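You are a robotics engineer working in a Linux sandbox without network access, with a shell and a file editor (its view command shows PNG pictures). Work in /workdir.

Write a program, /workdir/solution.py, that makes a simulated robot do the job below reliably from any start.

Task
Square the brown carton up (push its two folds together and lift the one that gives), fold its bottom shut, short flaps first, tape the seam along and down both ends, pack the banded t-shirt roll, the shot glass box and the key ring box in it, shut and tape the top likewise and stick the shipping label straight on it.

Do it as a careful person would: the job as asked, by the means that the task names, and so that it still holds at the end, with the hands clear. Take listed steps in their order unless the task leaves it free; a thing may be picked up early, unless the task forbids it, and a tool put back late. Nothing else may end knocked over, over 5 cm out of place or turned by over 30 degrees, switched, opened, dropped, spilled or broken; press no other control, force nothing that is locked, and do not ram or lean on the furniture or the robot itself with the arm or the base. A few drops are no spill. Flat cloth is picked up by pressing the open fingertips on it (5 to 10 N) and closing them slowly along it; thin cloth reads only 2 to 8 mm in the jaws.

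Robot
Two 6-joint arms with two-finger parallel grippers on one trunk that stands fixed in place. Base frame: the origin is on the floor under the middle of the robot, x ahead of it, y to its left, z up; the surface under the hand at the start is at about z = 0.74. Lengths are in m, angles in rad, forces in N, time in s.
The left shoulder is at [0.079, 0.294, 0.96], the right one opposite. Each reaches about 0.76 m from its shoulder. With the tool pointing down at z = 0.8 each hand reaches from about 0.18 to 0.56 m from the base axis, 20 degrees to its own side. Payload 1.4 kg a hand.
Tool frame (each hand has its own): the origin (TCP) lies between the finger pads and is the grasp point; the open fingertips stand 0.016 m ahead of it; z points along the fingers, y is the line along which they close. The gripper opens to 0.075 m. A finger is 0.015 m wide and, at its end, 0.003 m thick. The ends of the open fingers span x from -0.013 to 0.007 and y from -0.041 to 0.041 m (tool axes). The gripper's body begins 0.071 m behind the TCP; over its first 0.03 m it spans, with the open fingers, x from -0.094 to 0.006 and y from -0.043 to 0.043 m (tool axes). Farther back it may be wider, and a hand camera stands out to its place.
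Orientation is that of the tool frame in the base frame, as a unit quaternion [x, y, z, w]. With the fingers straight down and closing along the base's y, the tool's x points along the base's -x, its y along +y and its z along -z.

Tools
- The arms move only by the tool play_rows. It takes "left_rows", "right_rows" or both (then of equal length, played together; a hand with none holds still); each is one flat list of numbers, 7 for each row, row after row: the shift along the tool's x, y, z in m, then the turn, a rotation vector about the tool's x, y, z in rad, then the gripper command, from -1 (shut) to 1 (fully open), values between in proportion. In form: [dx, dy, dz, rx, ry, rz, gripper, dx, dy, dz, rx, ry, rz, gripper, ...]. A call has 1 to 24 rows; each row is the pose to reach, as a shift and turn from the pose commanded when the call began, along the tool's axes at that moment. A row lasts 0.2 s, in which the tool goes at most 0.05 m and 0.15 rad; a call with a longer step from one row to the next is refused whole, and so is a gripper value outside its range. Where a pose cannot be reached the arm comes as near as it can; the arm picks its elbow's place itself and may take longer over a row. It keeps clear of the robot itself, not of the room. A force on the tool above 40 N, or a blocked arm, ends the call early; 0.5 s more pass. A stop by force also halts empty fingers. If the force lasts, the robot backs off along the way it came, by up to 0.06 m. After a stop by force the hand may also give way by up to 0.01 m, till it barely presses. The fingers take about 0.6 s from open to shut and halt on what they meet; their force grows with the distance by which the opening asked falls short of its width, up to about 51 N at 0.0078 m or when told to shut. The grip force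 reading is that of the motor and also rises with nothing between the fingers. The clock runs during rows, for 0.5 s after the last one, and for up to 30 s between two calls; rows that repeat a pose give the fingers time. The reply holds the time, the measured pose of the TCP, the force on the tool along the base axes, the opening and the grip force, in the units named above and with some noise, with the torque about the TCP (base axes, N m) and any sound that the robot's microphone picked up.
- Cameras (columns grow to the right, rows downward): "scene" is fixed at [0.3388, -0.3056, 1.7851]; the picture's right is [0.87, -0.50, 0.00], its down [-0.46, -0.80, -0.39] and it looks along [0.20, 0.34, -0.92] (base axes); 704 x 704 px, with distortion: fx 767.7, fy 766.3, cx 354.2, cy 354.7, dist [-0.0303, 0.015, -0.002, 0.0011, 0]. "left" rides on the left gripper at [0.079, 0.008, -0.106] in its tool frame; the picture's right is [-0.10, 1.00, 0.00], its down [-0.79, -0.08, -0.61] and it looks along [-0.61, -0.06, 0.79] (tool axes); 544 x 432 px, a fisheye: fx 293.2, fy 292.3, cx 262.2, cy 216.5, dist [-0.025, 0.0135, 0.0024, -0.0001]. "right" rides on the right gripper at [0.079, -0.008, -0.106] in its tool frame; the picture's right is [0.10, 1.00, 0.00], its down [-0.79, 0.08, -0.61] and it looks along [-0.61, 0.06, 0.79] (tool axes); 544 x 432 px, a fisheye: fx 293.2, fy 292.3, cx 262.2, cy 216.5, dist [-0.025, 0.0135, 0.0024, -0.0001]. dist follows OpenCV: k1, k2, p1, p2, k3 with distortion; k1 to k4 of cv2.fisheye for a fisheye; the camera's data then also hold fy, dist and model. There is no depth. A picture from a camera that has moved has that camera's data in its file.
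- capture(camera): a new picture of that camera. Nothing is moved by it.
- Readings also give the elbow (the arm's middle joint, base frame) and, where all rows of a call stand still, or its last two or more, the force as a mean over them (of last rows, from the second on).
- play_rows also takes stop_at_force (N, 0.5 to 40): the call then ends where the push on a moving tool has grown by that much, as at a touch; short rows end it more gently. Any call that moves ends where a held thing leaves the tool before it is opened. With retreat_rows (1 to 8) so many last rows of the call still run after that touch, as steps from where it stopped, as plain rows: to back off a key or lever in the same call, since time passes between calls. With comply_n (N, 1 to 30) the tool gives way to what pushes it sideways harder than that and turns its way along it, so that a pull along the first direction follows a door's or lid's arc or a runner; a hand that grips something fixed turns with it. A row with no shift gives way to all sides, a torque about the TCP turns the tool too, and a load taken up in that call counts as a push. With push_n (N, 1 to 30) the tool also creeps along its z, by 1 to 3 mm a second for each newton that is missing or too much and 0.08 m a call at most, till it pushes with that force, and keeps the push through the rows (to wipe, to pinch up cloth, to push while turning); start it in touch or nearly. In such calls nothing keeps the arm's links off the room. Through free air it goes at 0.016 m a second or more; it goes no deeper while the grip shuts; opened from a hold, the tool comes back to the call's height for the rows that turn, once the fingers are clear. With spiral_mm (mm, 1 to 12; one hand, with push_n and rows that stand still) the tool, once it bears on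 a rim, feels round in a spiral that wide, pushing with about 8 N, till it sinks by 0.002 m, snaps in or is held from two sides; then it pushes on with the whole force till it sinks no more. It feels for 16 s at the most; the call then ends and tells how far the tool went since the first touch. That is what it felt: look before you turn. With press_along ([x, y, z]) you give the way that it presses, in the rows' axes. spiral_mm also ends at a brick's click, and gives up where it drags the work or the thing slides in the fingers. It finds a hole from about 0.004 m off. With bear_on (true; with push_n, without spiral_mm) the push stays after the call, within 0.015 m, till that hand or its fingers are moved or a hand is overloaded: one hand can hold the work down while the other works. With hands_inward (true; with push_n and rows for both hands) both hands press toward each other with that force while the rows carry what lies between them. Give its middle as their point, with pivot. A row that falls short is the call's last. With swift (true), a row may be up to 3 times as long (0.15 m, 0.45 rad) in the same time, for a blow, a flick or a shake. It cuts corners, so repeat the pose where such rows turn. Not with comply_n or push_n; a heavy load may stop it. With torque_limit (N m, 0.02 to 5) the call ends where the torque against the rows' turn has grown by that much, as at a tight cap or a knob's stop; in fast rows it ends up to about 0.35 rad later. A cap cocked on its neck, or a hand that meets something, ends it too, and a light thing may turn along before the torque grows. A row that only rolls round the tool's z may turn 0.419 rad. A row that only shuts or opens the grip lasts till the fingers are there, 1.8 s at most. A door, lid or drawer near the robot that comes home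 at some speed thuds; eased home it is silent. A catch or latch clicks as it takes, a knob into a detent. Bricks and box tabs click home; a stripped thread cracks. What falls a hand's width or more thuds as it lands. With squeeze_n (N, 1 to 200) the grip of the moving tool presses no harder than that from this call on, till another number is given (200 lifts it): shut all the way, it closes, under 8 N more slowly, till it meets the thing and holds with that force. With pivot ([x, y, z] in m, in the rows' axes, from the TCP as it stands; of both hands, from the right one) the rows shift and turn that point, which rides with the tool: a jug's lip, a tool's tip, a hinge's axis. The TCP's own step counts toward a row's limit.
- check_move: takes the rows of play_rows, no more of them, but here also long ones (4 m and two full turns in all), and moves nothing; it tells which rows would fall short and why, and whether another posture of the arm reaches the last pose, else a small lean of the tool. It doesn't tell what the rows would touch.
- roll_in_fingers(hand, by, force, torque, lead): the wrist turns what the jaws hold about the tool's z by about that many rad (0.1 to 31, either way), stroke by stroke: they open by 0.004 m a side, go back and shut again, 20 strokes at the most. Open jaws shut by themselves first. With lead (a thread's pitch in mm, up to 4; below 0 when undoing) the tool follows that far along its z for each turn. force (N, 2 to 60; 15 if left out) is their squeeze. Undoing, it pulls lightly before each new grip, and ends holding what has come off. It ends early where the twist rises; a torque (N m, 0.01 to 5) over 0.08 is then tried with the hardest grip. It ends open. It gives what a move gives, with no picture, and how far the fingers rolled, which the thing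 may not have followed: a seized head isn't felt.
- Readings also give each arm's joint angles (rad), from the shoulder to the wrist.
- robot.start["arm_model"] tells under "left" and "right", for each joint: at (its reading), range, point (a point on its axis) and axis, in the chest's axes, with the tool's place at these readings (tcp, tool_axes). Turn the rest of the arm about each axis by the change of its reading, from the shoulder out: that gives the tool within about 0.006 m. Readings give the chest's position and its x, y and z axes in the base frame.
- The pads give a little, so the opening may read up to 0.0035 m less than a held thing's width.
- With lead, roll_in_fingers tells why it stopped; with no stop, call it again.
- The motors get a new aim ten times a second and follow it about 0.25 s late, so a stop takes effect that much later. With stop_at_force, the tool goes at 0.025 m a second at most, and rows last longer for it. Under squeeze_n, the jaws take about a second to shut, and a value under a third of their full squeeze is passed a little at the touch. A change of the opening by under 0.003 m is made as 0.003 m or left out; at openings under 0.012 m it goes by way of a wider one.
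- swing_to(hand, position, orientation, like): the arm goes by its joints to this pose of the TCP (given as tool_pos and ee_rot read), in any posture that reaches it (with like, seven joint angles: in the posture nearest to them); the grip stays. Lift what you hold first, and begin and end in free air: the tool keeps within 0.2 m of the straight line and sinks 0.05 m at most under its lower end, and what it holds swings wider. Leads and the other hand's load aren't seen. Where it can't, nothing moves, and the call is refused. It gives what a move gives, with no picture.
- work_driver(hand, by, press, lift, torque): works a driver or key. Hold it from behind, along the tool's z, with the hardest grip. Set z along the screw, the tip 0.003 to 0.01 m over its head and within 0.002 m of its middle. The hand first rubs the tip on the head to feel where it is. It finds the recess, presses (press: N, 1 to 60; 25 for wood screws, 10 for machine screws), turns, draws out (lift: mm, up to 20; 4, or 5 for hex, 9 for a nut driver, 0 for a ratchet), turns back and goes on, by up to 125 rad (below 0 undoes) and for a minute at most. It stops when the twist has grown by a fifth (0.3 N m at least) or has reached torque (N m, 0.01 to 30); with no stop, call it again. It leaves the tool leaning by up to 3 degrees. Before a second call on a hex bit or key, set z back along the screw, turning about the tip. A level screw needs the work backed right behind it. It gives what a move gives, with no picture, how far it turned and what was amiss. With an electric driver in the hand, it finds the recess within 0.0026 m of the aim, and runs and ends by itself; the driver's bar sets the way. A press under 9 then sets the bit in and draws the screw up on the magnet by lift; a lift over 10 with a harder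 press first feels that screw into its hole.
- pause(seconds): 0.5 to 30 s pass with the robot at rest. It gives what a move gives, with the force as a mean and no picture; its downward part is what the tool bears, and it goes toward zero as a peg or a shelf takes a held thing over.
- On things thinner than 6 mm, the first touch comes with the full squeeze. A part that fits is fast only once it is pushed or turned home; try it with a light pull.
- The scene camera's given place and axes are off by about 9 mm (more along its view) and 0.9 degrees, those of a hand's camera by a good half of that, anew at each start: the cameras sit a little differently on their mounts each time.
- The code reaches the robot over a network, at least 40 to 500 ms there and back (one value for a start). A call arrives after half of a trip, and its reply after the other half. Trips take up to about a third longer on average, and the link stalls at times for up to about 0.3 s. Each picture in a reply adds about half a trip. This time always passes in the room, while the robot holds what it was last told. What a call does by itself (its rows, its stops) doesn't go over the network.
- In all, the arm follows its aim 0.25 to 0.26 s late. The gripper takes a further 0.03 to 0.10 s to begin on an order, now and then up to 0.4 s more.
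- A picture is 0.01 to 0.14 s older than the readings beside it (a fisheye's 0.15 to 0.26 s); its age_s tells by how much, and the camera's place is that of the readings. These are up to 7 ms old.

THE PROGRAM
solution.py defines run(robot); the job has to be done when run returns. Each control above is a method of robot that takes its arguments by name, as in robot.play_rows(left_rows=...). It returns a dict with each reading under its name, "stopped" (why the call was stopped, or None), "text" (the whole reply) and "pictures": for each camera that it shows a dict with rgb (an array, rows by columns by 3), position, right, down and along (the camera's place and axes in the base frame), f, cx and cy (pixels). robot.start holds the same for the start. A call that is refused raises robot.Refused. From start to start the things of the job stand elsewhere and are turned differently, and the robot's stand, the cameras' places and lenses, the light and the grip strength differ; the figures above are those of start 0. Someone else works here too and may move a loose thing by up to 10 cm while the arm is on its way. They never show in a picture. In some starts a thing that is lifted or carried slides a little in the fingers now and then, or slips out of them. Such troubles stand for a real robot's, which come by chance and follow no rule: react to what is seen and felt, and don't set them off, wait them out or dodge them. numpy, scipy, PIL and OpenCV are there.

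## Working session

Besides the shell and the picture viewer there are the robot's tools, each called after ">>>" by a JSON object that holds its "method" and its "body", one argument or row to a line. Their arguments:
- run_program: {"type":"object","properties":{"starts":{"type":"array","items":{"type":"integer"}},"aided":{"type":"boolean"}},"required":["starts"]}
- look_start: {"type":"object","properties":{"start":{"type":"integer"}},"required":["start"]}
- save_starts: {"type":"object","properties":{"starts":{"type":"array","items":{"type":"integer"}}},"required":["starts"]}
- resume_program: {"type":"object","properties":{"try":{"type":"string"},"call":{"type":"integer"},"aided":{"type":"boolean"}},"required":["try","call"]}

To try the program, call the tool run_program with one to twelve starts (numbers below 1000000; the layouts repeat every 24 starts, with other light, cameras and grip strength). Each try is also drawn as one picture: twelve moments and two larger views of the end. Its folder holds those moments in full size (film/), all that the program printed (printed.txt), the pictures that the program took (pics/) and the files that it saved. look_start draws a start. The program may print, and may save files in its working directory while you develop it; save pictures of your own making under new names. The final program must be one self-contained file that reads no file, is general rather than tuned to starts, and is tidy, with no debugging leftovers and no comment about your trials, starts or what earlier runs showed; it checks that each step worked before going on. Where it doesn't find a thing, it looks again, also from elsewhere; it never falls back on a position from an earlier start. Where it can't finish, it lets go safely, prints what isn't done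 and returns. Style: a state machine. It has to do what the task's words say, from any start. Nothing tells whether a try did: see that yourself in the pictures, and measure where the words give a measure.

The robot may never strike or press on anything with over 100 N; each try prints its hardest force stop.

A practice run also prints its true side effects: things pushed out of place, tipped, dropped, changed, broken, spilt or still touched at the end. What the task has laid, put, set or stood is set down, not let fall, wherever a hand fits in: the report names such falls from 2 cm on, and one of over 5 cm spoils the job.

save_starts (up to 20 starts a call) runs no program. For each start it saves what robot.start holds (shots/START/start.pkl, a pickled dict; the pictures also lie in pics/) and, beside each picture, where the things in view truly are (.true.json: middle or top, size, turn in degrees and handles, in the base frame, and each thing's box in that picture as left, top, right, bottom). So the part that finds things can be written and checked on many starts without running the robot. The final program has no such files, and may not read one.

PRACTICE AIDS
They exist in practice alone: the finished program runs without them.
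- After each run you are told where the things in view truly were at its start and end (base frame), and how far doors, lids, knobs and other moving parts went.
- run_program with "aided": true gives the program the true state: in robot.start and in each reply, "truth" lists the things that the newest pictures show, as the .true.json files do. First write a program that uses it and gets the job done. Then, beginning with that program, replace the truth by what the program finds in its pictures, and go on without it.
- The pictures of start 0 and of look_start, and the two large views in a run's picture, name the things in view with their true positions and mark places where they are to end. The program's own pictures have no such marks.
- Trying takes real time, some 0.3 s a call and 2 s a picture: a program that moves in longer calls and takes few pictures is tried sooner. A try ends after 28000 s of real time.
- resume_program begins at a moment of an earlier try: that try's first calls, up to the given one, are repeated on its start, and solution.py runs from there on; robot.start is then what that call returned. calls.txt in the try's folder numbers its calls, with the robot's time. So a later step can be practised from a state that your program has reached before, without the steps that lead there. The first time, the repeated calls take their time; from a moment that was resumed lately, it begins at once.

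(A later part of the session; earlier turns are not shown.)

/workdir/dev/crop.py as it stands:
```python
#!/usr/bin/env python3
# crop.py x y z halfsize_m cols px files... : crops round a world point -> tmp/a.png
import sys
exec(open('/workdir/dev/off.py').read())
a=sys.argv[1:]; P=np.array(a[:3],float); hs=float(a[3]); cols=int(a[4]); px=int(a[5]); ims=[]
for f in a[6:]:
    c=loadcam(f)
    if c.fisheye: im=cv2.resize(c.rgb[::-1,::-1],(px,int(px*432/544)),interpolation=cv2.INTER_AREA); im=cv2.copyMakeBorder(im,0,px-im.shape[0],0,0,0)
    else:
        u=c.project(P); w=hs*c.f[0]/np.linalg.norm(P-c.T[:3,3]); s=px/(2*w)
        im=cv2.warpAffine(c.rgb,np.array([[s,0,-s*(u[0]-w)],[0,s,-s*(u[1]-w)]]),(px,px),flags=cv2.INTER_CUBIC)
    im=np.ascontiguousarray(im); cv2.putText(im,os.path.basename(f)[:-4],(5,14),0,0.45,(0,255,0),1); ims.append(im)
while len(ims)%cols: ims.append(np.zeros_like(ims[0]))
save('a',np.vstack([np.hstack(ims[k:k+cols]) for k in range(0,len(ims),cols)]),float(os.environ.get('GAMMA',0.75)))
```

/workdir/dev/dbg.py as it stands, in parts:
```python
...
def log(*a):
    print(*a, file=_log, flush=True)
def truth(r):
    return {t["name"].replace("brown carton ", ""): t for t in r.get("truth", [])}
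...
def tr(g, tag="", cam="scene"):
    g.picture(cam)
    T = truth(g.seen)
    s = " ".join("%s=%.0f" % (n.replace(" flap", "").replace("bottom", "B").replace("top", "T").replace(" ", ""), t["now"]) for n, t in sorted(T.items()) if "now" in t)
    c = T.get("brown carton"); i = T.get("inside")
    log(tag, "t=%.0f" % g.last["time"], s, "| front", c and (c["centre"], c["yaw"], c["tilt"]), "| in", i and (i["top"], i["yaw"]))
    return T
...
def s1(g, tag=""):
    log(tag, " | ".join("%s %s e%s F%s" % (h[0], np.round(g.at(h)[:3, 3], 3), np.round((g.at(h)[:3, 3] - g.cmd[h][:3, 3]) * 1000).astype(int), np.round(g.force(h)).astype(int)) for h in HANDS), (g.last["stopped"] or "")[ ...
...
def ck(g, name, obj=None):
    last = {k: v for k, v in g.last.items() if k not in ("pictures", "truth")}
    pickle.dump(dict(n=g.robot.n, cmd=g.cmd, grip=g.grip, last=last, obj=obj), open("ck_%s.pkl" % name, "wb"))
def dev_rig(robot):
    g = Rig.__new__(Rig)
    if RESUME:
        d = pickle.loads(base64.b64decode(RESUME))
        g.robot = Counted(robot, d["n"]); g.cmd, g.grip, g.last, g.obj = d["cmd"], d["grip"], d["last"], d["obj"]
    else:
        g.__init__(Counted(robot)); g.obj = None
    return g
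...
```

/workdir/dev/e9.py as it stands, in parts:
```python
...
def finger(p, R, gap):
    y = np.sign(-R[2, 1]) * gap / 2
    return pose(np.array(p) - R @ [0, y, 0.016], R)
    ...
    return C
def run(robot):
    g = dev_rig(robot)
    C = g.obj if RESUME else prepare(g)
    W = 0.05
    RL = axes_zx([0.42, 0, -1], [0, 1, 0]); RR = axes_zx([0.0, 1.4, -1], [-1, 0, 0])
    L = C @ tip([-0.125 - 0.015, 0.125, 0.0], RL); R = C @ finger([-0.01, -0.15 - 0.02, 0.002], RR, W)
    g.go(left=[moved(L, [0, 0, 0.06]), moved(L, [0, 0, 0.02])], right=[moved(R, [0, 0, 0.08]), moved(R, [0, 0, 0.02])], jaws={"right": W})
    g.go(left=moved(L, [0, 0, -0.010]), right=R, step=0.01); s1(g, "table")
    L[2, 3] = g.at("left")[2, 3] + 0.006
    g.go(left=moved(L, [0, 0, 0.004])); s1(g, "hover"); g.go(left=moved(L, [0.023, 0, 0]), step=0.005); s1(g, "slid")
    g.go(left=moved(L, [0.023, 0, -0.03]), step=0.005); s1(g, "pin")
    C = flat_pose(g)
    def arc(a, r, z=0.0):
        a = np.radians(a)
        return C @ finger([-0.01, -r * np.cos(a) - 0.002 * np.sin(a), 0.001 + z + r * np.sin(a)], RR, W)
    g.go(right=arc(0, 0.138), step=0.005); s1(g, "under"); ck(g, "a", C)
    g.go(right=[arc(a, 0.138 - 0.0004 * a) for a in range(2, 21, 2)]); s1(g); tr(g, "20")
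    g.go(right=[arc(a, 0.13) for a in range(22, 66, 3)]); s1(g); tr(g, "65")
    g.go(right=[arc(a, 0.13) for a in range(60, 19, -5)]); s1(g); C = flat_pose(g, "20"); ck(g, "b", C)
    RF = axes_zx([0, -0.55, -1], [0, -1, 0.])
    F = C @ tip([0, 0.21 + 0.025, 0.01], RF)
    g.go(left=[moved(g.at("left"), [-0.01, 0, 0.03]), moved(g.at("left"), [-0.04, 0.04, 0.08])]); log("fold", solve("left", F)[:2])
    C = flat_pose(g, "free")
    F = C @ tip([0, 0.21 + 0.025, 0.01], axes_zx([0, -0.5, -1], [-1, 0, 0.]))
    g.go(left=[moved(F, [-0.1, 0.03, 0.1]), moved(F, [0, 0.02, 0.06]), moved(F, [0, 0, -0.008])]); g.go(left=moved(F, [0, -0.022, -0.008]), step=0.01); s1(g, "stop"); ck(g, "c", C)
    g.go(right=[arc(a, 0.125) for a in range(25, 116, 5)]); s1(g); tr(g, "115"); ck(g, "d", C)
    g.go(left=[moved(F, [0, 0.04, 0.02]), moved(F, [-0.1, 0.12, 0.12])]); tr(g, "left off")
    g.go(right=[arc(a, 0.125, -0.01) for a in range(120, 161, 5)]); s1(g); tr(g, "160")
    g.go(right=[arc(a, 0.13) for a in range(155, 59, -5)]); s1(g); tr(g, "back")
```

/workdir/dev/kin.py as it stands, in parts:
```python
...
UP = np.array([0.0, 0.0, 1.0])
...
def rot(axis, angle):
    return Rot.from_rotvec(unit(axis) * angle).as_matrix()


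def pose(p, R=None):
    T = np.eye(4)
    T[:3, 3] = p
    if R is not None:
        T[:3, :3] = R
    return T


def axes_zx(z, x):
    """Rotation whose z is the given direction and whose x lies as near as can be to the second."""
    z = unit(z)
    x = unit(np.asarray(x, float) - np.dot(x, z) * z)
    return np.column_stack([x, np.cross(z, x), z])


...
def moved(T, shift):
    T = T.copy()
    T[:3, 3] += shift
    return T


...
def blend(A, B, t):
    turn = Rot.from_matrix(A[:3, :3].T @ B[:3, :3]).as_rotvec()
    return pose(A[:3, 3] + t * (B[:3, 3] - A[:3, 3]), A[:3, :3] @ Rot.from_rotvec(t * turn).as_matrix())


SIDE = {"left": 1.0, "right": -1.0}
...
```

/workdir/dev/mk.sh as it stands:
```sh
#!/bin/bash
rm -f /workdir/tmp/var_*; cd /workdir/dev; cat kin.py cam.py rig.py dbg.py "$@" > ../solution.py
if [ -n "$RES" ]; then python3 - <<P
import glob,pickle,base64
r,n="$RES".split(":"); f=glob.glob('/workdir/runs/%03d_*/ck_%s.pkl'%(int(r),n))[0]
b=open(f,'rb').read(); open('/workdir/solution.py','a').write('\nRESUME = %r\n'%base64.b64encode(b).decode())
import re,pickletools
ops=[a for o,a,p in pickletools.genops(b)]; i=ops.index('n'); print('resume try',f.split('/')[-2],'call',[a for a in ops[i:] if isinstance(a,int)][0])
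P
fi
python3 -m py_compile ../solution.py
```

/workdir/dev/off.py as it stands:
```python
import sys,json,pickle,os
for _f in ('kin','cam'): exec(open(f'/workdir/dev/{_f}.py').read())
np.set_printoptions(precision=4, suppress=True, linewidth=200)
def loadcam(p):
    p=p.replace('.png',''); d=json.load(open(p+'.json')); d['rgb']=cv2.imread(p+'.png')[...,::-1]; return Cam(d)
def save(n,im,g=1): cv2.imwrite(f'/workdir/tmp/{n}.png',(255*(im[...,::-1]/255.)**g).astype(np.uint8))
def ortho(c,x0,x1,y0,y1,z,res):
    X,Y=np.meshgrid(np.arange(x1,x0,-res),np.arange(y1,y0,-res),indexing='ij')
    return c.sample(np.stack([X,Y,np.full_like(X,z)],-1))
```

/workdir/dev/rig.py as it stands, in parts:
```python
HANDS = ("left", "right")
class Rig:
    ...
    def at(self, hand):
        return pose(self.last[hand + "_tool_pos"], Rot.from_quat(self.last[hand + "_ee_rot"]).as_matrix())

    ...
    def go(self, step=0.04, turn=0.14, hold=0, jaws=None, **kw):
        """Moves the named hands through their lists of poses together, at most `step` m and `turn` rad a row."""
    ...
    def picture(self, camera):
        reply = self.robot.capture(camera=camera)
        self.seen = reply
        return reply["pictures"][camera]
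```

View /workdir/tmp/a.png

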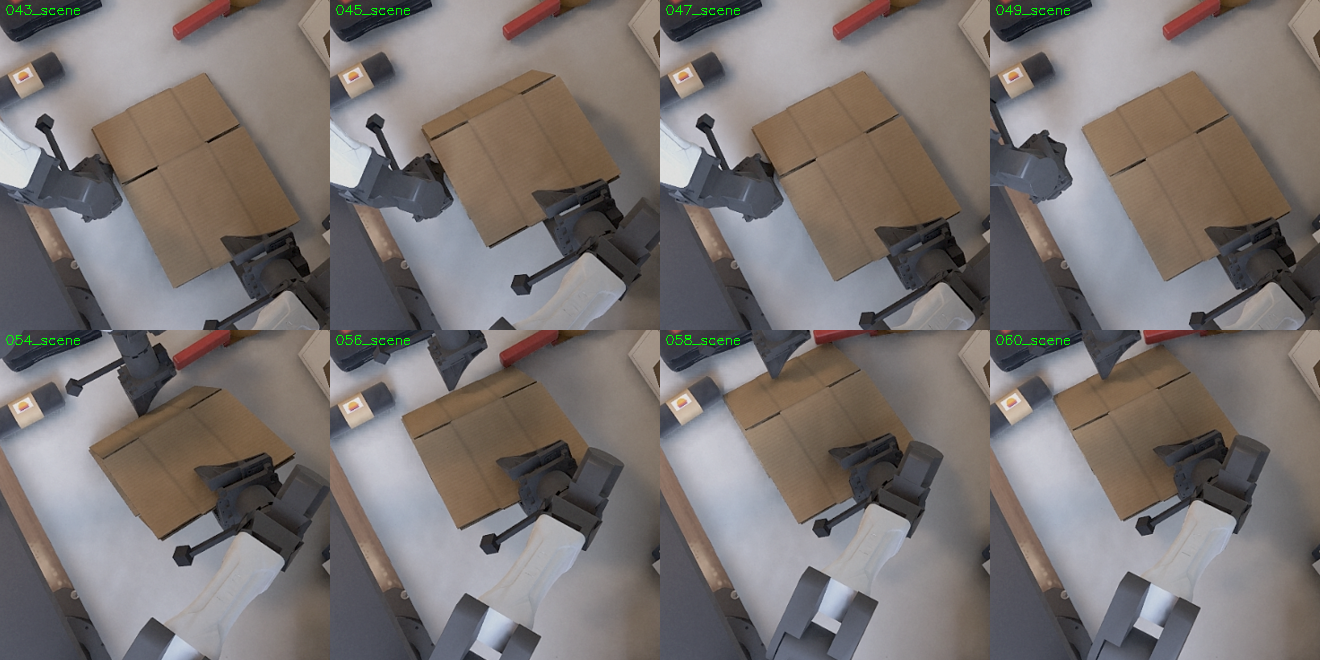

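```bash
cd /workdir
python3 - <<'E'
s=open('dev/e9.py').read()
i=s.index("def run(robot)")
s=s[:i]+'''def run(robot):
    g = dev_rig(robot); C = g.obj
    W = 0.05; RR = axes_zx([0.0, 1.4, -1], [-1, 0, 0])
    def arc(a, r, z=0.0):
        a = np.radians(a)
        return C @ finger([0.0, -r * np.cos(a) - 0.002 * np.sin(a), 0.001 + z + r * np.sin(a)], RR, W)
    lo = 25
    for top in (100, 130, 150, 165, 178):
        g.go(right=[arc(a, 0.128) for a in range(lo, top + 1, 4)]); s1(g); tr(g, "at %d" % top)
        lo = 45
        g.go(right=[arc(a, 0.132) for a in range(top - 5, lo - 1, -5)]); tr(g, "   back"); ck(g, "o%d" % top, C)
    g.last = g.robot.pause(seconds=30); tr(g, "wait")
'''
open('dev/e10.py','w').write(s)
E
RES=23:b dev/mk.sh e10.py
```

```text
resume try 023_start14 call 36
```

>>> {"method": "resume_program", "body": {
  "try": "023_start14",
  "call": 36,
  "aided": true
}}

```text
start 14: the program ran to its end; ended at 179 s after 26 calls; force stops 0; side effects: none; picture: runs/024_start14/film.png
truly, at the start (base frame, m): banded t-shirt roll middle [0.453, 0.375, 0.76], turned 15.0 degrees; brown carton inside top [0.418, 0.173, 0.818], turned -88.0 degrees; shot glass box middle [0.525, -0.192, 0.762], turned -73.0 degrees; key ring box middle [0.381, -0.274, 0.753], turned 40.0 degrees; shipping label middle [0.641, -0.197, 0.815], turned -86.0 degrees; brown carton left bottom flap middle [0.377, 0.202, 0.748], turned to 0.0 degrees (shut 90.0, open 0.0); brown carton front bottom flap middle [0.374, 0.172, 0.742], turned to 0.0 degrees (shut 90.0, open 0.0); brown carton left wall middle [0.462, 0.205, 0.748], turned to 2.0 degrees (shut 90.0, open 0.0); silicone wrap middle [0.472, -0.398, 0.772], turned -90.0 degrees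; silicone wrap middle [0.472, -0.315, 0.772], turned -90.0 degrees; brown carton back bottom flap middle [0.38, 0.022, 0.751], turned to 0.0 degrees (shut 90.0, open 0.0); brown carton left top flap middle [0.547, 0.208, 0.748], turned to 0.0 degrees (shut 90.0, open 0.0); brown carton front top flap middle [0.552, 0.178, 0.742], turned to 0.0 degrees (shut 90.0, open 0.0); brown carton right bottom flap middle [0.385, -0.008, 0.744], turned to -0.0 degrees (shut 90.0, open 0.0); brown carton back wall middle [0.468, 0.025, 0.751], turned to 178.0 degrees (shut 90.0, open 0.0); silicone wrap middle [0.555, -0.398, 0.772], turned -90.0 degrees
truly, at the end (base frame, m): brown carton middle [0.483, 0.223, 0.742], turned -94.0 degrees; banded t-shirt roll middle [0.27, 0.389, 0.76], turned 0.0 degrees; brown carton inside top [0.438, 0.226, 0.818], turned -94.0 degrees; shot glass box middle [0.253, -0.342, 0.762], turned -179.0 degrees; key ring box middle [0.248, -0.418, 0.753], turned 1.0 degrees; shipping label middle [0.641, -0.197, 0.815], turned -86.0 degrees; brown carton right bottom flap middle [0.39, 0.125, 0.819], turned to -0.0 degrees (shut 90.0, open 0.0); brown carton front bottom flap middle [0.394, 0.23, 0.742], turned to 0.1 degrees (shut 90.0, open 0.0); brown carton right wall middle [0.475, 0.119, 0.819], turned to 91.7 degrees (shut 90.0, open 0.0); brown carton back bottom flap middle [0.394, 0.234, 0.895], turned to 0.0 degrees (shut 90.0, open 0.0); brown carton right top flap middle [0.56, 0.113, 0.819], turned to -0.0 degrees (shut 90.0, open 0.0); brown carton left bottom flap middle [0.406, 0.338, 0.819], turned to 0.4 degrees (shut 90.0, open 0.0); brown carton back wall middle [0.483, 0.228, 0.895], turned to 88.3 degrees (shut 90.0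, open 0.0); brown carton front top flap middle [0.571, 0.217, 0.742], turned to 0.1 degrees (shut 90.0, open 0.0); brown carton left wall middle [0.491, 0.332, 0.819], turned to 91.7 degrees (shut 90.0, open 0.0); label feeder middle [0.667, -0.195, 0.777], turned -86.0 degrees
truly, parts that move: brown carton left bottom flap turns from 90 (shut) to 0 (open) degrees: 0 at the start, 0 to 0.4 on the way, 0.4 at the end; brown carton front bottom flap turns from 90 (shut) to 0 (open) degrees: 0 at the start, -0.1 to 0.1 on the way, 0.1 at the end; brown carton left wall turns from 90 (shut) to 0 (open) degrees: 2 at the start, 2 to 135 on the way, 91.7 at the end; brown carton back bottom flap turns from 90 (shut) to 0 (open) degrees: 0 at the start, 0 to 0 on the way, 0 at the end; brown carton left top flap turns from 90 (shut) to 0 (open) degrees: 0 at the start, 0 to 0 on the way, 0 at the end; brown carton front top flap turns from 90 (shut) to 0 (open) degrees: 0 at the start, 0 to 0.1 on the way, 0.1 at the end; brown carton right bottom flap turns from 90 (shut) to 0 (open) degrees: -0 at the start, -0 to -0 on the way, -0 at the end; brown carton back wall turns from 90 (shut) to 0 (open) degrees: 178 at the start, 45 to 178 on the way, 88.3 at the end
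```

```bash
cd /workdir; dev/show;  dev/crop.py 0.42 0.12 0.78 0.3 4 330 $(ls $(dev/last)/pics/*scene.png | tail -11 | sed -n '1p;3p;5p;6p;7p;8p;9p;10p')
```

```text
/workdir/runs/024_start14/
 l [0.332 0.158 0.748] e[19  0 23] F[-5  1 16] | r [0.457 0.039 0.896] e[ 0 -7 -1] F[-4 -3  0] 
at 100 t=86 backwall=88 leftwall=92 rightwall=92 | front ([0.46, 0.137, 0.742], -90.0, 0) | in ([0.415, 0.137, 0.819], -90.0)
   back t=90 backwall=135 leftwall=45 rightwall=45 | front None | in ([0.415, 0.137, 0.819], -90.0)
 l [0.332 0.158 0.748] e[20  0 23] F[-5  2 16] | r [0.458 0.106 0.874] e[ 1 -5  4] F[-4 -4  2] 
at 130 t=96 backwall=53 leftwall=127 rightwall=127 | front ([0.46, 0.137, 0.742], -90.0, 0) | in ([0.416, 0.137, 0.819], -90.0)
   back t=101 backwall=118 leftwall=62 rightwall=62 | front None | in ([0.416, 0.137, 0.818], -90.0)
 l [0.337 0.158 0.748] e[24  0 23] F[-1  2 12] | r [0.466 0.13  0.863] e[  8 -10  26] F[-10 -13   8] 
at 150 t=109 backwall=45 leftwall=135 rightwall=135 | front ([0.467, 0.148, 0.742], -86.0, 0) | in ([0.422, 0.145, 0.818], -86.0)
   back t=115 backwall=95 leftwall=85 rightwall=85 | front ([0.467, 0.149, 0.742], -86.0, 0) | in ([0.422, 0.145, 0.818], -86.0)
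 l [0.336 0.157 0.745] e[24  0 20] F[-2  4 11] | r [0.466 0.163 0.857] e[ 7  8 54] F[ 1 -2  9] 
at 165 t=123 backT=-1 backwall=45 leftwall=135 rightwall=135 | front ([0.477, 0.191, 0.742], -83.0, 0) | in ([0.432, 0.185, 0.818], -83.0)
   back t=130 backwall=90 leftwall=90 rightwall=90 | front ([0.471, 0.192, 0.742], -85.0, 0) | in ([0.427, 0.188, 0.818], -85.0)
 l [0.336 0.157 0.745] e[24  0 20] F[0 3 8] | r [0.47  0.171 0.836] e[12 12 59] F[-4 -5 11] 
at 178 t=139 backT=-1 backwall=45 leftwall=135 rightwall=135 | front ([0.489, 0.218, 0.742], -91.0, 0) | in ([0.444, 0.219, 0.818], -91.0)
   back t=147 backwall=88 leftwall=92 rightwall=92 | front ([0.483, 0.223, 0.742], -94.0, 0) | in ([0.438, 0.226, 0.818], -94.0)
wait t=178 backwall=88 leftwall=92 rightwall=92 | front ([0.483, 0.223, 0.742], -94.0, 0) | in ([0.438, 0.226, 0.818], -94.0)
62 178.8 s capture
```

View /workdir/tmp/a.png

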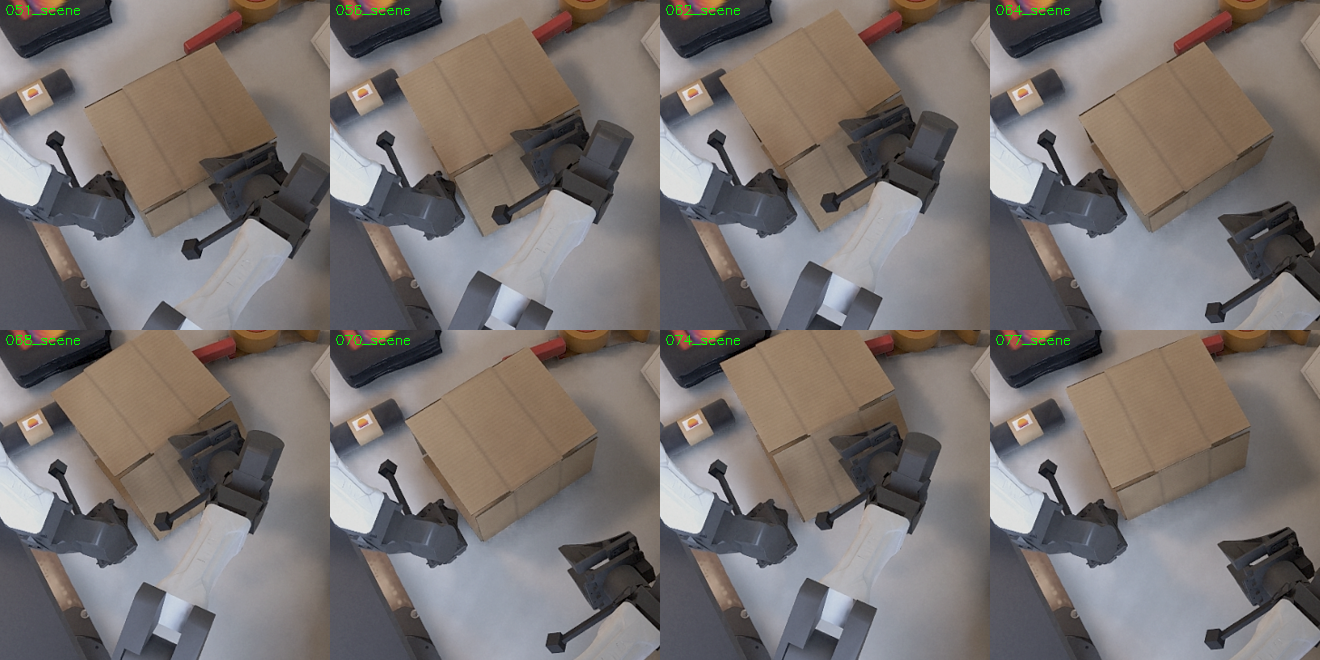

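```bash
cd /workdir
cat >> dev/dbg.py <<'E'
KPTS = {"left wall": (0.1067, 0, 0), "right wall": (-0.1067, 0, 0), "back wall": (0, 0.0767, 0), "brown carton": (0, -0.0767, 0)}
for _n, _p in list(KPTS.items()):
    for _e, _s in (("top", 1), ("bottom", -1)):
        KPTS["%s %s flap" % (_n.split()[0].replace("brown", "front"), _e)] = (_p[0], _p[1], _s * (0.047 if _p[0] else 0.051))
def ktruth(T):
    a, b = zip(*[(KPTS[n], t["pivot"] if "flap" in n else t["centre"]) for n, t in T.items() if n in KPTS])
    a, b = np.array(a), np.array(b)
    R = Rot.align_vectors(b - b.mean(0), a - a.mean(0))[0].as_matrix()
    return pose(b.mean(0) - R @ a.mean(0), R)
def kp(g, tag="", cam="scene"):
    g.picture(cam); T = truth(g.seen)
    s = " ".join("%s=%.0f" % (n.replace(" flap", "").replace("bottom", "B").replace("top", "T").replace(" ", ""), t["now"]) for n, t in sorted(T.items()) if "now" in t and abs(t["now"]) > 1.5)
    try: K = ktruth(T)
    except Exception as e: log(tag, "no K", s); return None
    log(tag, "#%d t=%.0f" % (g.robot.n, g.last["time"]), s, "| c", np.round(K[:3, 3], 3), "x", np.round(K[:3, 0], 2), "z", np.round(K[:3, 2], 2))
    return K
E
cat > dev/e11.py <<'E'
def finger(p, R, gap):
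    y = np.sign(-R[2, 1]) * gap / 2
    return pose(np.array(p) - R @ [0, y, 0.016], R)
def clamp(F, p, out, gam=33):
    """both hands at the short walls of frame F (y to the left wall), pitch p"""
    p, gam = np.radians(p), np.radians(gam); d = np.array([np.cos(p), 0, -np.sin(p)]); r = {}
    for h in HANDS:
        n = np.array([0, -SIDE[h], 0]); R = axes_zx(n * np.cos(gam) + d * np.sin(gam), d)
        r[h] = F @ pose(-n * (0.1085 + out) - R @ [0.007, 0, 0.016], R)
    return r
def both(seq): return {h: [s[h] for s in seq] for h in HANDS}
def level(K):
    return pose(K[:3, 3], rot(UP, np.arctan2(K[1, 0], K[0, 0]) - np.pi / 2))
def run(robot):
    g = dev_rig(robot); C = g.obj
    W = 0.05; RR = axes_zx([0.0, 1.4, -1], [-1, 0, 0])
    def arc(a, r, z=0.0):
        a = np.radians(a)
        return C @ finger([0.0, -r * np.cos(a) - 0.002 * np.sin(a), 0.001 + z + r * np.sin(a)], RR, W)
    g.go(right=[arc(a, 0.128) for a in range(25, 144, 4)], hold=5); s1(g); tr(g, "135")
    g.go(right=[arc(a, 0.132) for a in range(135, 44, -5)]); tr(g, "   back")
    g.go(left=[moved(g.at("left"), [-0.01, 0, 0.02]), moved(g.at("left"), [-0.04, 0.1, 0.1])]); K = kp(g, "free"); ck(g, "sq", K)
    F = level(K); p0 = 28
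    pre = clamp(moved(F, [0, 0, 0.05]), p0, 0.08)
    g.go(left=moved(g.at("left"), [0.03, 0.1, 0.03]), jaws={"left": 0.075, "right": 0.075})
    g.go(**both([pre, clamp(F, p0, 0.03)])); g.go(**clamp(F, p0, -0.02), step=0.01); s1(g, "clamped"); kp(g)
    E = pose([0.35, 0.03, 0.865]); seq = []
    for t in np.linspace(0, 1, 9):
        M = blend(F, E, t); M[2, 3] = max(M[2, 3] + 0.012, 0.905 - 0.06 * max(0, 1 - 4 * t) ** 2 - 0.02 * max(0, 4 * t - 3) ** 2); seq.append(clamp(M, p0 + 90 * t, -0.02))
    g.go(**both(seq[:5]), turn=0.08); s1(g, "mid"); kp(g); g.go(**both(seq[5:]), turn=0.08); s1(g, "end"); kp(g)
    g.go(**clamp(moved(E, [0, 0, -0.005]), p0 + 90, -0.02), step=0.01); s1(g, "down"); kp(g)
    g.go(**clamp(E, p0 + 90, 0.03), step=0.012); K = kp(g, "stands"); ck(g, "up", K)
E
RES=23:b dev/mk.sh e11.py
```

```text
resume try 023_start14 call 36
```

>>> {"method": "resume_program", "body": {
  "try": "023_start14",
  "call": 36,
  "aided": true
}}

```text
start 14: the program ran to its end; ended at 121 s after 19 calls; force stops 0; side effects: carton left bottom is still touched; carton back bottom is still touched; picture: runs/025_start14/film.png
truly, at the start (base frame, m): banded t-shirt roll middle [0.453, 0.375, 0.76], turned 15.0 degrees; brown carton inside top [0.418, 0.173, 0.818], turned -88.0 degrees; shot glass box middle [0.525, -0.192, 0.762], turned -73.0 degrees; key ring box middle [0.381, -0.274, 0.753], turned 40.0 degrees; shipping label middle [0.641, -0.197, 0.815], turned -86.0 degrees; brown carton left bottom flap middle [0.377, 0.202, 0.748], turned to 0.0 degrees (shut 90.0, open 0.0); brown carton front bottom flap middle [0.374, 0.172, 0.742], turned to 0.0 degrees (shut 90.0, open 0.0); brown carton left wall middle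 [0.462, 0.205, 0.748], turned to 2.0 degrees (shut 90.0, open 0.0); silicone wrap middle [0.472, -0.398, 0.772], turned -90.0 degrees; silicone wrap middle [0.472, -0.315, 0.772], turned -90.0 degrees; brown carton back bottom flap middle [0.38, 0.022, 0.751], turned to 0.0 degrees (shut 90.0, open 0.0); brown carton left top flap middle [0.547, 0.208, 0.748], turned to 0.0 degrees (shut 90.0, open 0.0); brown carton front top flap middle [0.552, 0.178, 0.742], turned to 0.0 degrees (shut 90.0, open 0.0); brown carton right bottom flap middle [0.385, -0.008, 0.744], turned to -0.0 degrees (shut 90.0, open 0.0); brown carton back wall middle [0.468, 0.025, 0.751], turned to 178.0 degrees (shut 90.0, open 0.0); silicone wrap middle [0.555, -0.398, 0.772], turned -90.0 degrees
truly, at the end (base frame, m): brown carton middle [0.448, 0.169, 0.742], turned -90.0 degrees; banded t-shirt roll middle [0.27, 0.389, 0.76], turned 0.0 degrees; brown carton inside top [0.403, 0.169, 0.818], turned -90.0 degrees; shot glass box middle [0.253, -0.342, 0.762], turned -179.0 degrees; key ring box middle [0.248, -0.418, 0.753], turned 1.0 degrees; shipping label middle [0.641, -0.197, 0.815], turned -86.0 degrees; brown carton left bottom flap middle [0.363, 0.221, 0.798], turned to 1.1 degrees (shut 90.0, open 0.0); brown carton back bottom flap middle [0.359, 0.063, 0.851], turned to 0.5 degrees (shut 90.0, open 0.0); brown carton left wall middle [0.448, 0.222, 0.798], turned to 45.1 degrees (shut 90.0, open 0.0); brown carton front bottom flap middle [0.359, 0.169, 0.742], turned to 0.4 degrees (shut 90.0, open 0.0); brown carton right bottom flap middle [0.363, 0.01, 0.796], turned to 1.2 degrees (shut 90.0, open 0.0); brown carton back wall middle [0.448, 0.063, 0.852], turned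 to 134.9 degrees (shut 90.0, open 0.0); brown carton right wall middle [0.448, 0.009, 0.796], turned to 45.1 degrees (shut 90.0, open 0.0); brown carton left top flap middle [0.533, 0.222, 0.798], turned to 0.0 degrees (shut 90.0, open 0.0); brown carton back top flap middle [0.537, 0.063, 0.852], turned to 0.0 degrees (shut 90.0, open 0.0); brown carton front top flap middle [0.537, 0.169, 0.742], turned to 1.0 degrees (shut 90.0, open 0.0)
truly, parts that move: brown carton left bottom flap turns from 90 (shut) to 0 (open) degrees: 0 at the start, 0 to 1.1 on the way, 1.1 at the end; brown carton front bottom flap turns from 90 (shut) to 0 (open) degrees: 0 at the start, -0.1 to 0.4 on the way, 0.4 at the end; brown carton left wall turns from 90 (shut) to 0 (open) degrees: 2 at the start, 2 to 135 on the way, 45.1 at the end; brown carton back bottom flap turns from 90 (shut) to 0 (open) degrees: 0 at the start, 0 to 0.5 on the way, 0.5 at the end; brown carton left top flap turns from 90 (shut) to 0 (open) degrees: 0 at the start, 0 to 0 on the way, 0 at the end; brown carton front top flap turns from 90 (shut) to 0 (open) degrees: 0 at the start, 0 to 1 on the way, 1 at the end; brown carton right bottom flap turns from 90 (shut) to 0 (open) degrees: -0 at the start, -0 to 1.9 on the way, 1.2 at the end; brown carton back wall turns from 90 (shut) to 0 (open) degrees: 178 at the start, 45 to 178 on the way, 134.9 at the end
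```

```bash
cd /workdir; dev/show;  dev/crop.py 0.42 0.08 0.82 0.3 4 330 $(ls $(dev/last)/pics/*scene.png | tail -8)
```

```text
/workdir/runs/025_start14/
 l [0.334 0.157 0.748] e[21  0 23] F[-4  2 14] | r [0.461 0.123 0.864] e[ 3 -7 12] F[-3 -6  3] 
135 t=90 backwall=45 leftwall=135 rightwall=135 | front ([0.463, 0.141, 0.742], -89.0, 0) | in ([0.418, 0.14, 0.818], -89.0)
   back t=96 backwall=96 leftwall=84 rightwall=84 | front ([0.463, 0.141, 0.742], -89.0, 0) | in ([0.418, 0.14, 0.818], -89.0)
free #43 t=98 backwall=96 leftwall=84 rightwall=84 | c [0.463 0.133 0.818] x [-0.02  1.    0.03] z [ 1.    0.02 -0.  ]
!!REACH left -0.45 [-0.4875  0.4256  2.256   0.2553  0.2642 -2.5104] [0.4459 0.3306 0.8752]
   >> left hand out of reach, approached as far as the arm can: row 12 (row 12: joint 6 at its end (1 is at the shoulder); short by 0.004 m and 0.052 rad)
clamped l [0.463 0.251 0.834] e[15 21  9] F[-3  7  5] | r [0.466 0.011 0.819] e[ 14 -24  -6] F[-2 -6  0] 
 #47 t=108 backwall=94 leftwall=86 rightB=2 rightwall=86 | c [0.494 0.134 0.819] x [-0.13  0.99  0.02] z [0.99 0.13 0.  ]
mid l [0.403 0.182 0.919] e[1 3 0] F[-4 -1  0] | r [ 0.402 -0.017  0.917] e[-2  0 -2] F[3 2 1] 
 #49 t=112 backwall=108 leftwall=72 rightwall=72 | c [0.448 0.127 0.815] x [-0.03  1.    0.09] z [ 1.    0.03 -0.  ]
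end l [0.361 0.128 0.902] e[4 0 4] F[-3 -1  0] | r [ 0.355 -0.067  0.9  ] e[-2  1  2] F[-5  1  0] 
 #51 t=116 backwall=125 leftwall=55 rightwall=55 | c [0.449 0.106 0.804] x [-0.02  0.98  0.18] z [ 1.    0.02 -0.02]
down l [0.362 0.128 0.88 ] e[5 0 7] F[0 0 3] | r [ 0.356 -0.067  0.877] e[-1  1  4] F[ 0 -1  2] 
 #53 t=118 backwall=138 leftwall=42 rightwall=42 | c [0.449 0.1   0.792] x [0.   0.97 0.24] z [ 1.    0.   -0.04]
stands #55 t=121 backwall=135 leftwall=45 rightwall=45 | c [0.448 0.116 0.794] x [0.01 0.95 0.3 ] z [ 1.    0.   -0.04]
55 121.0 s capture
```

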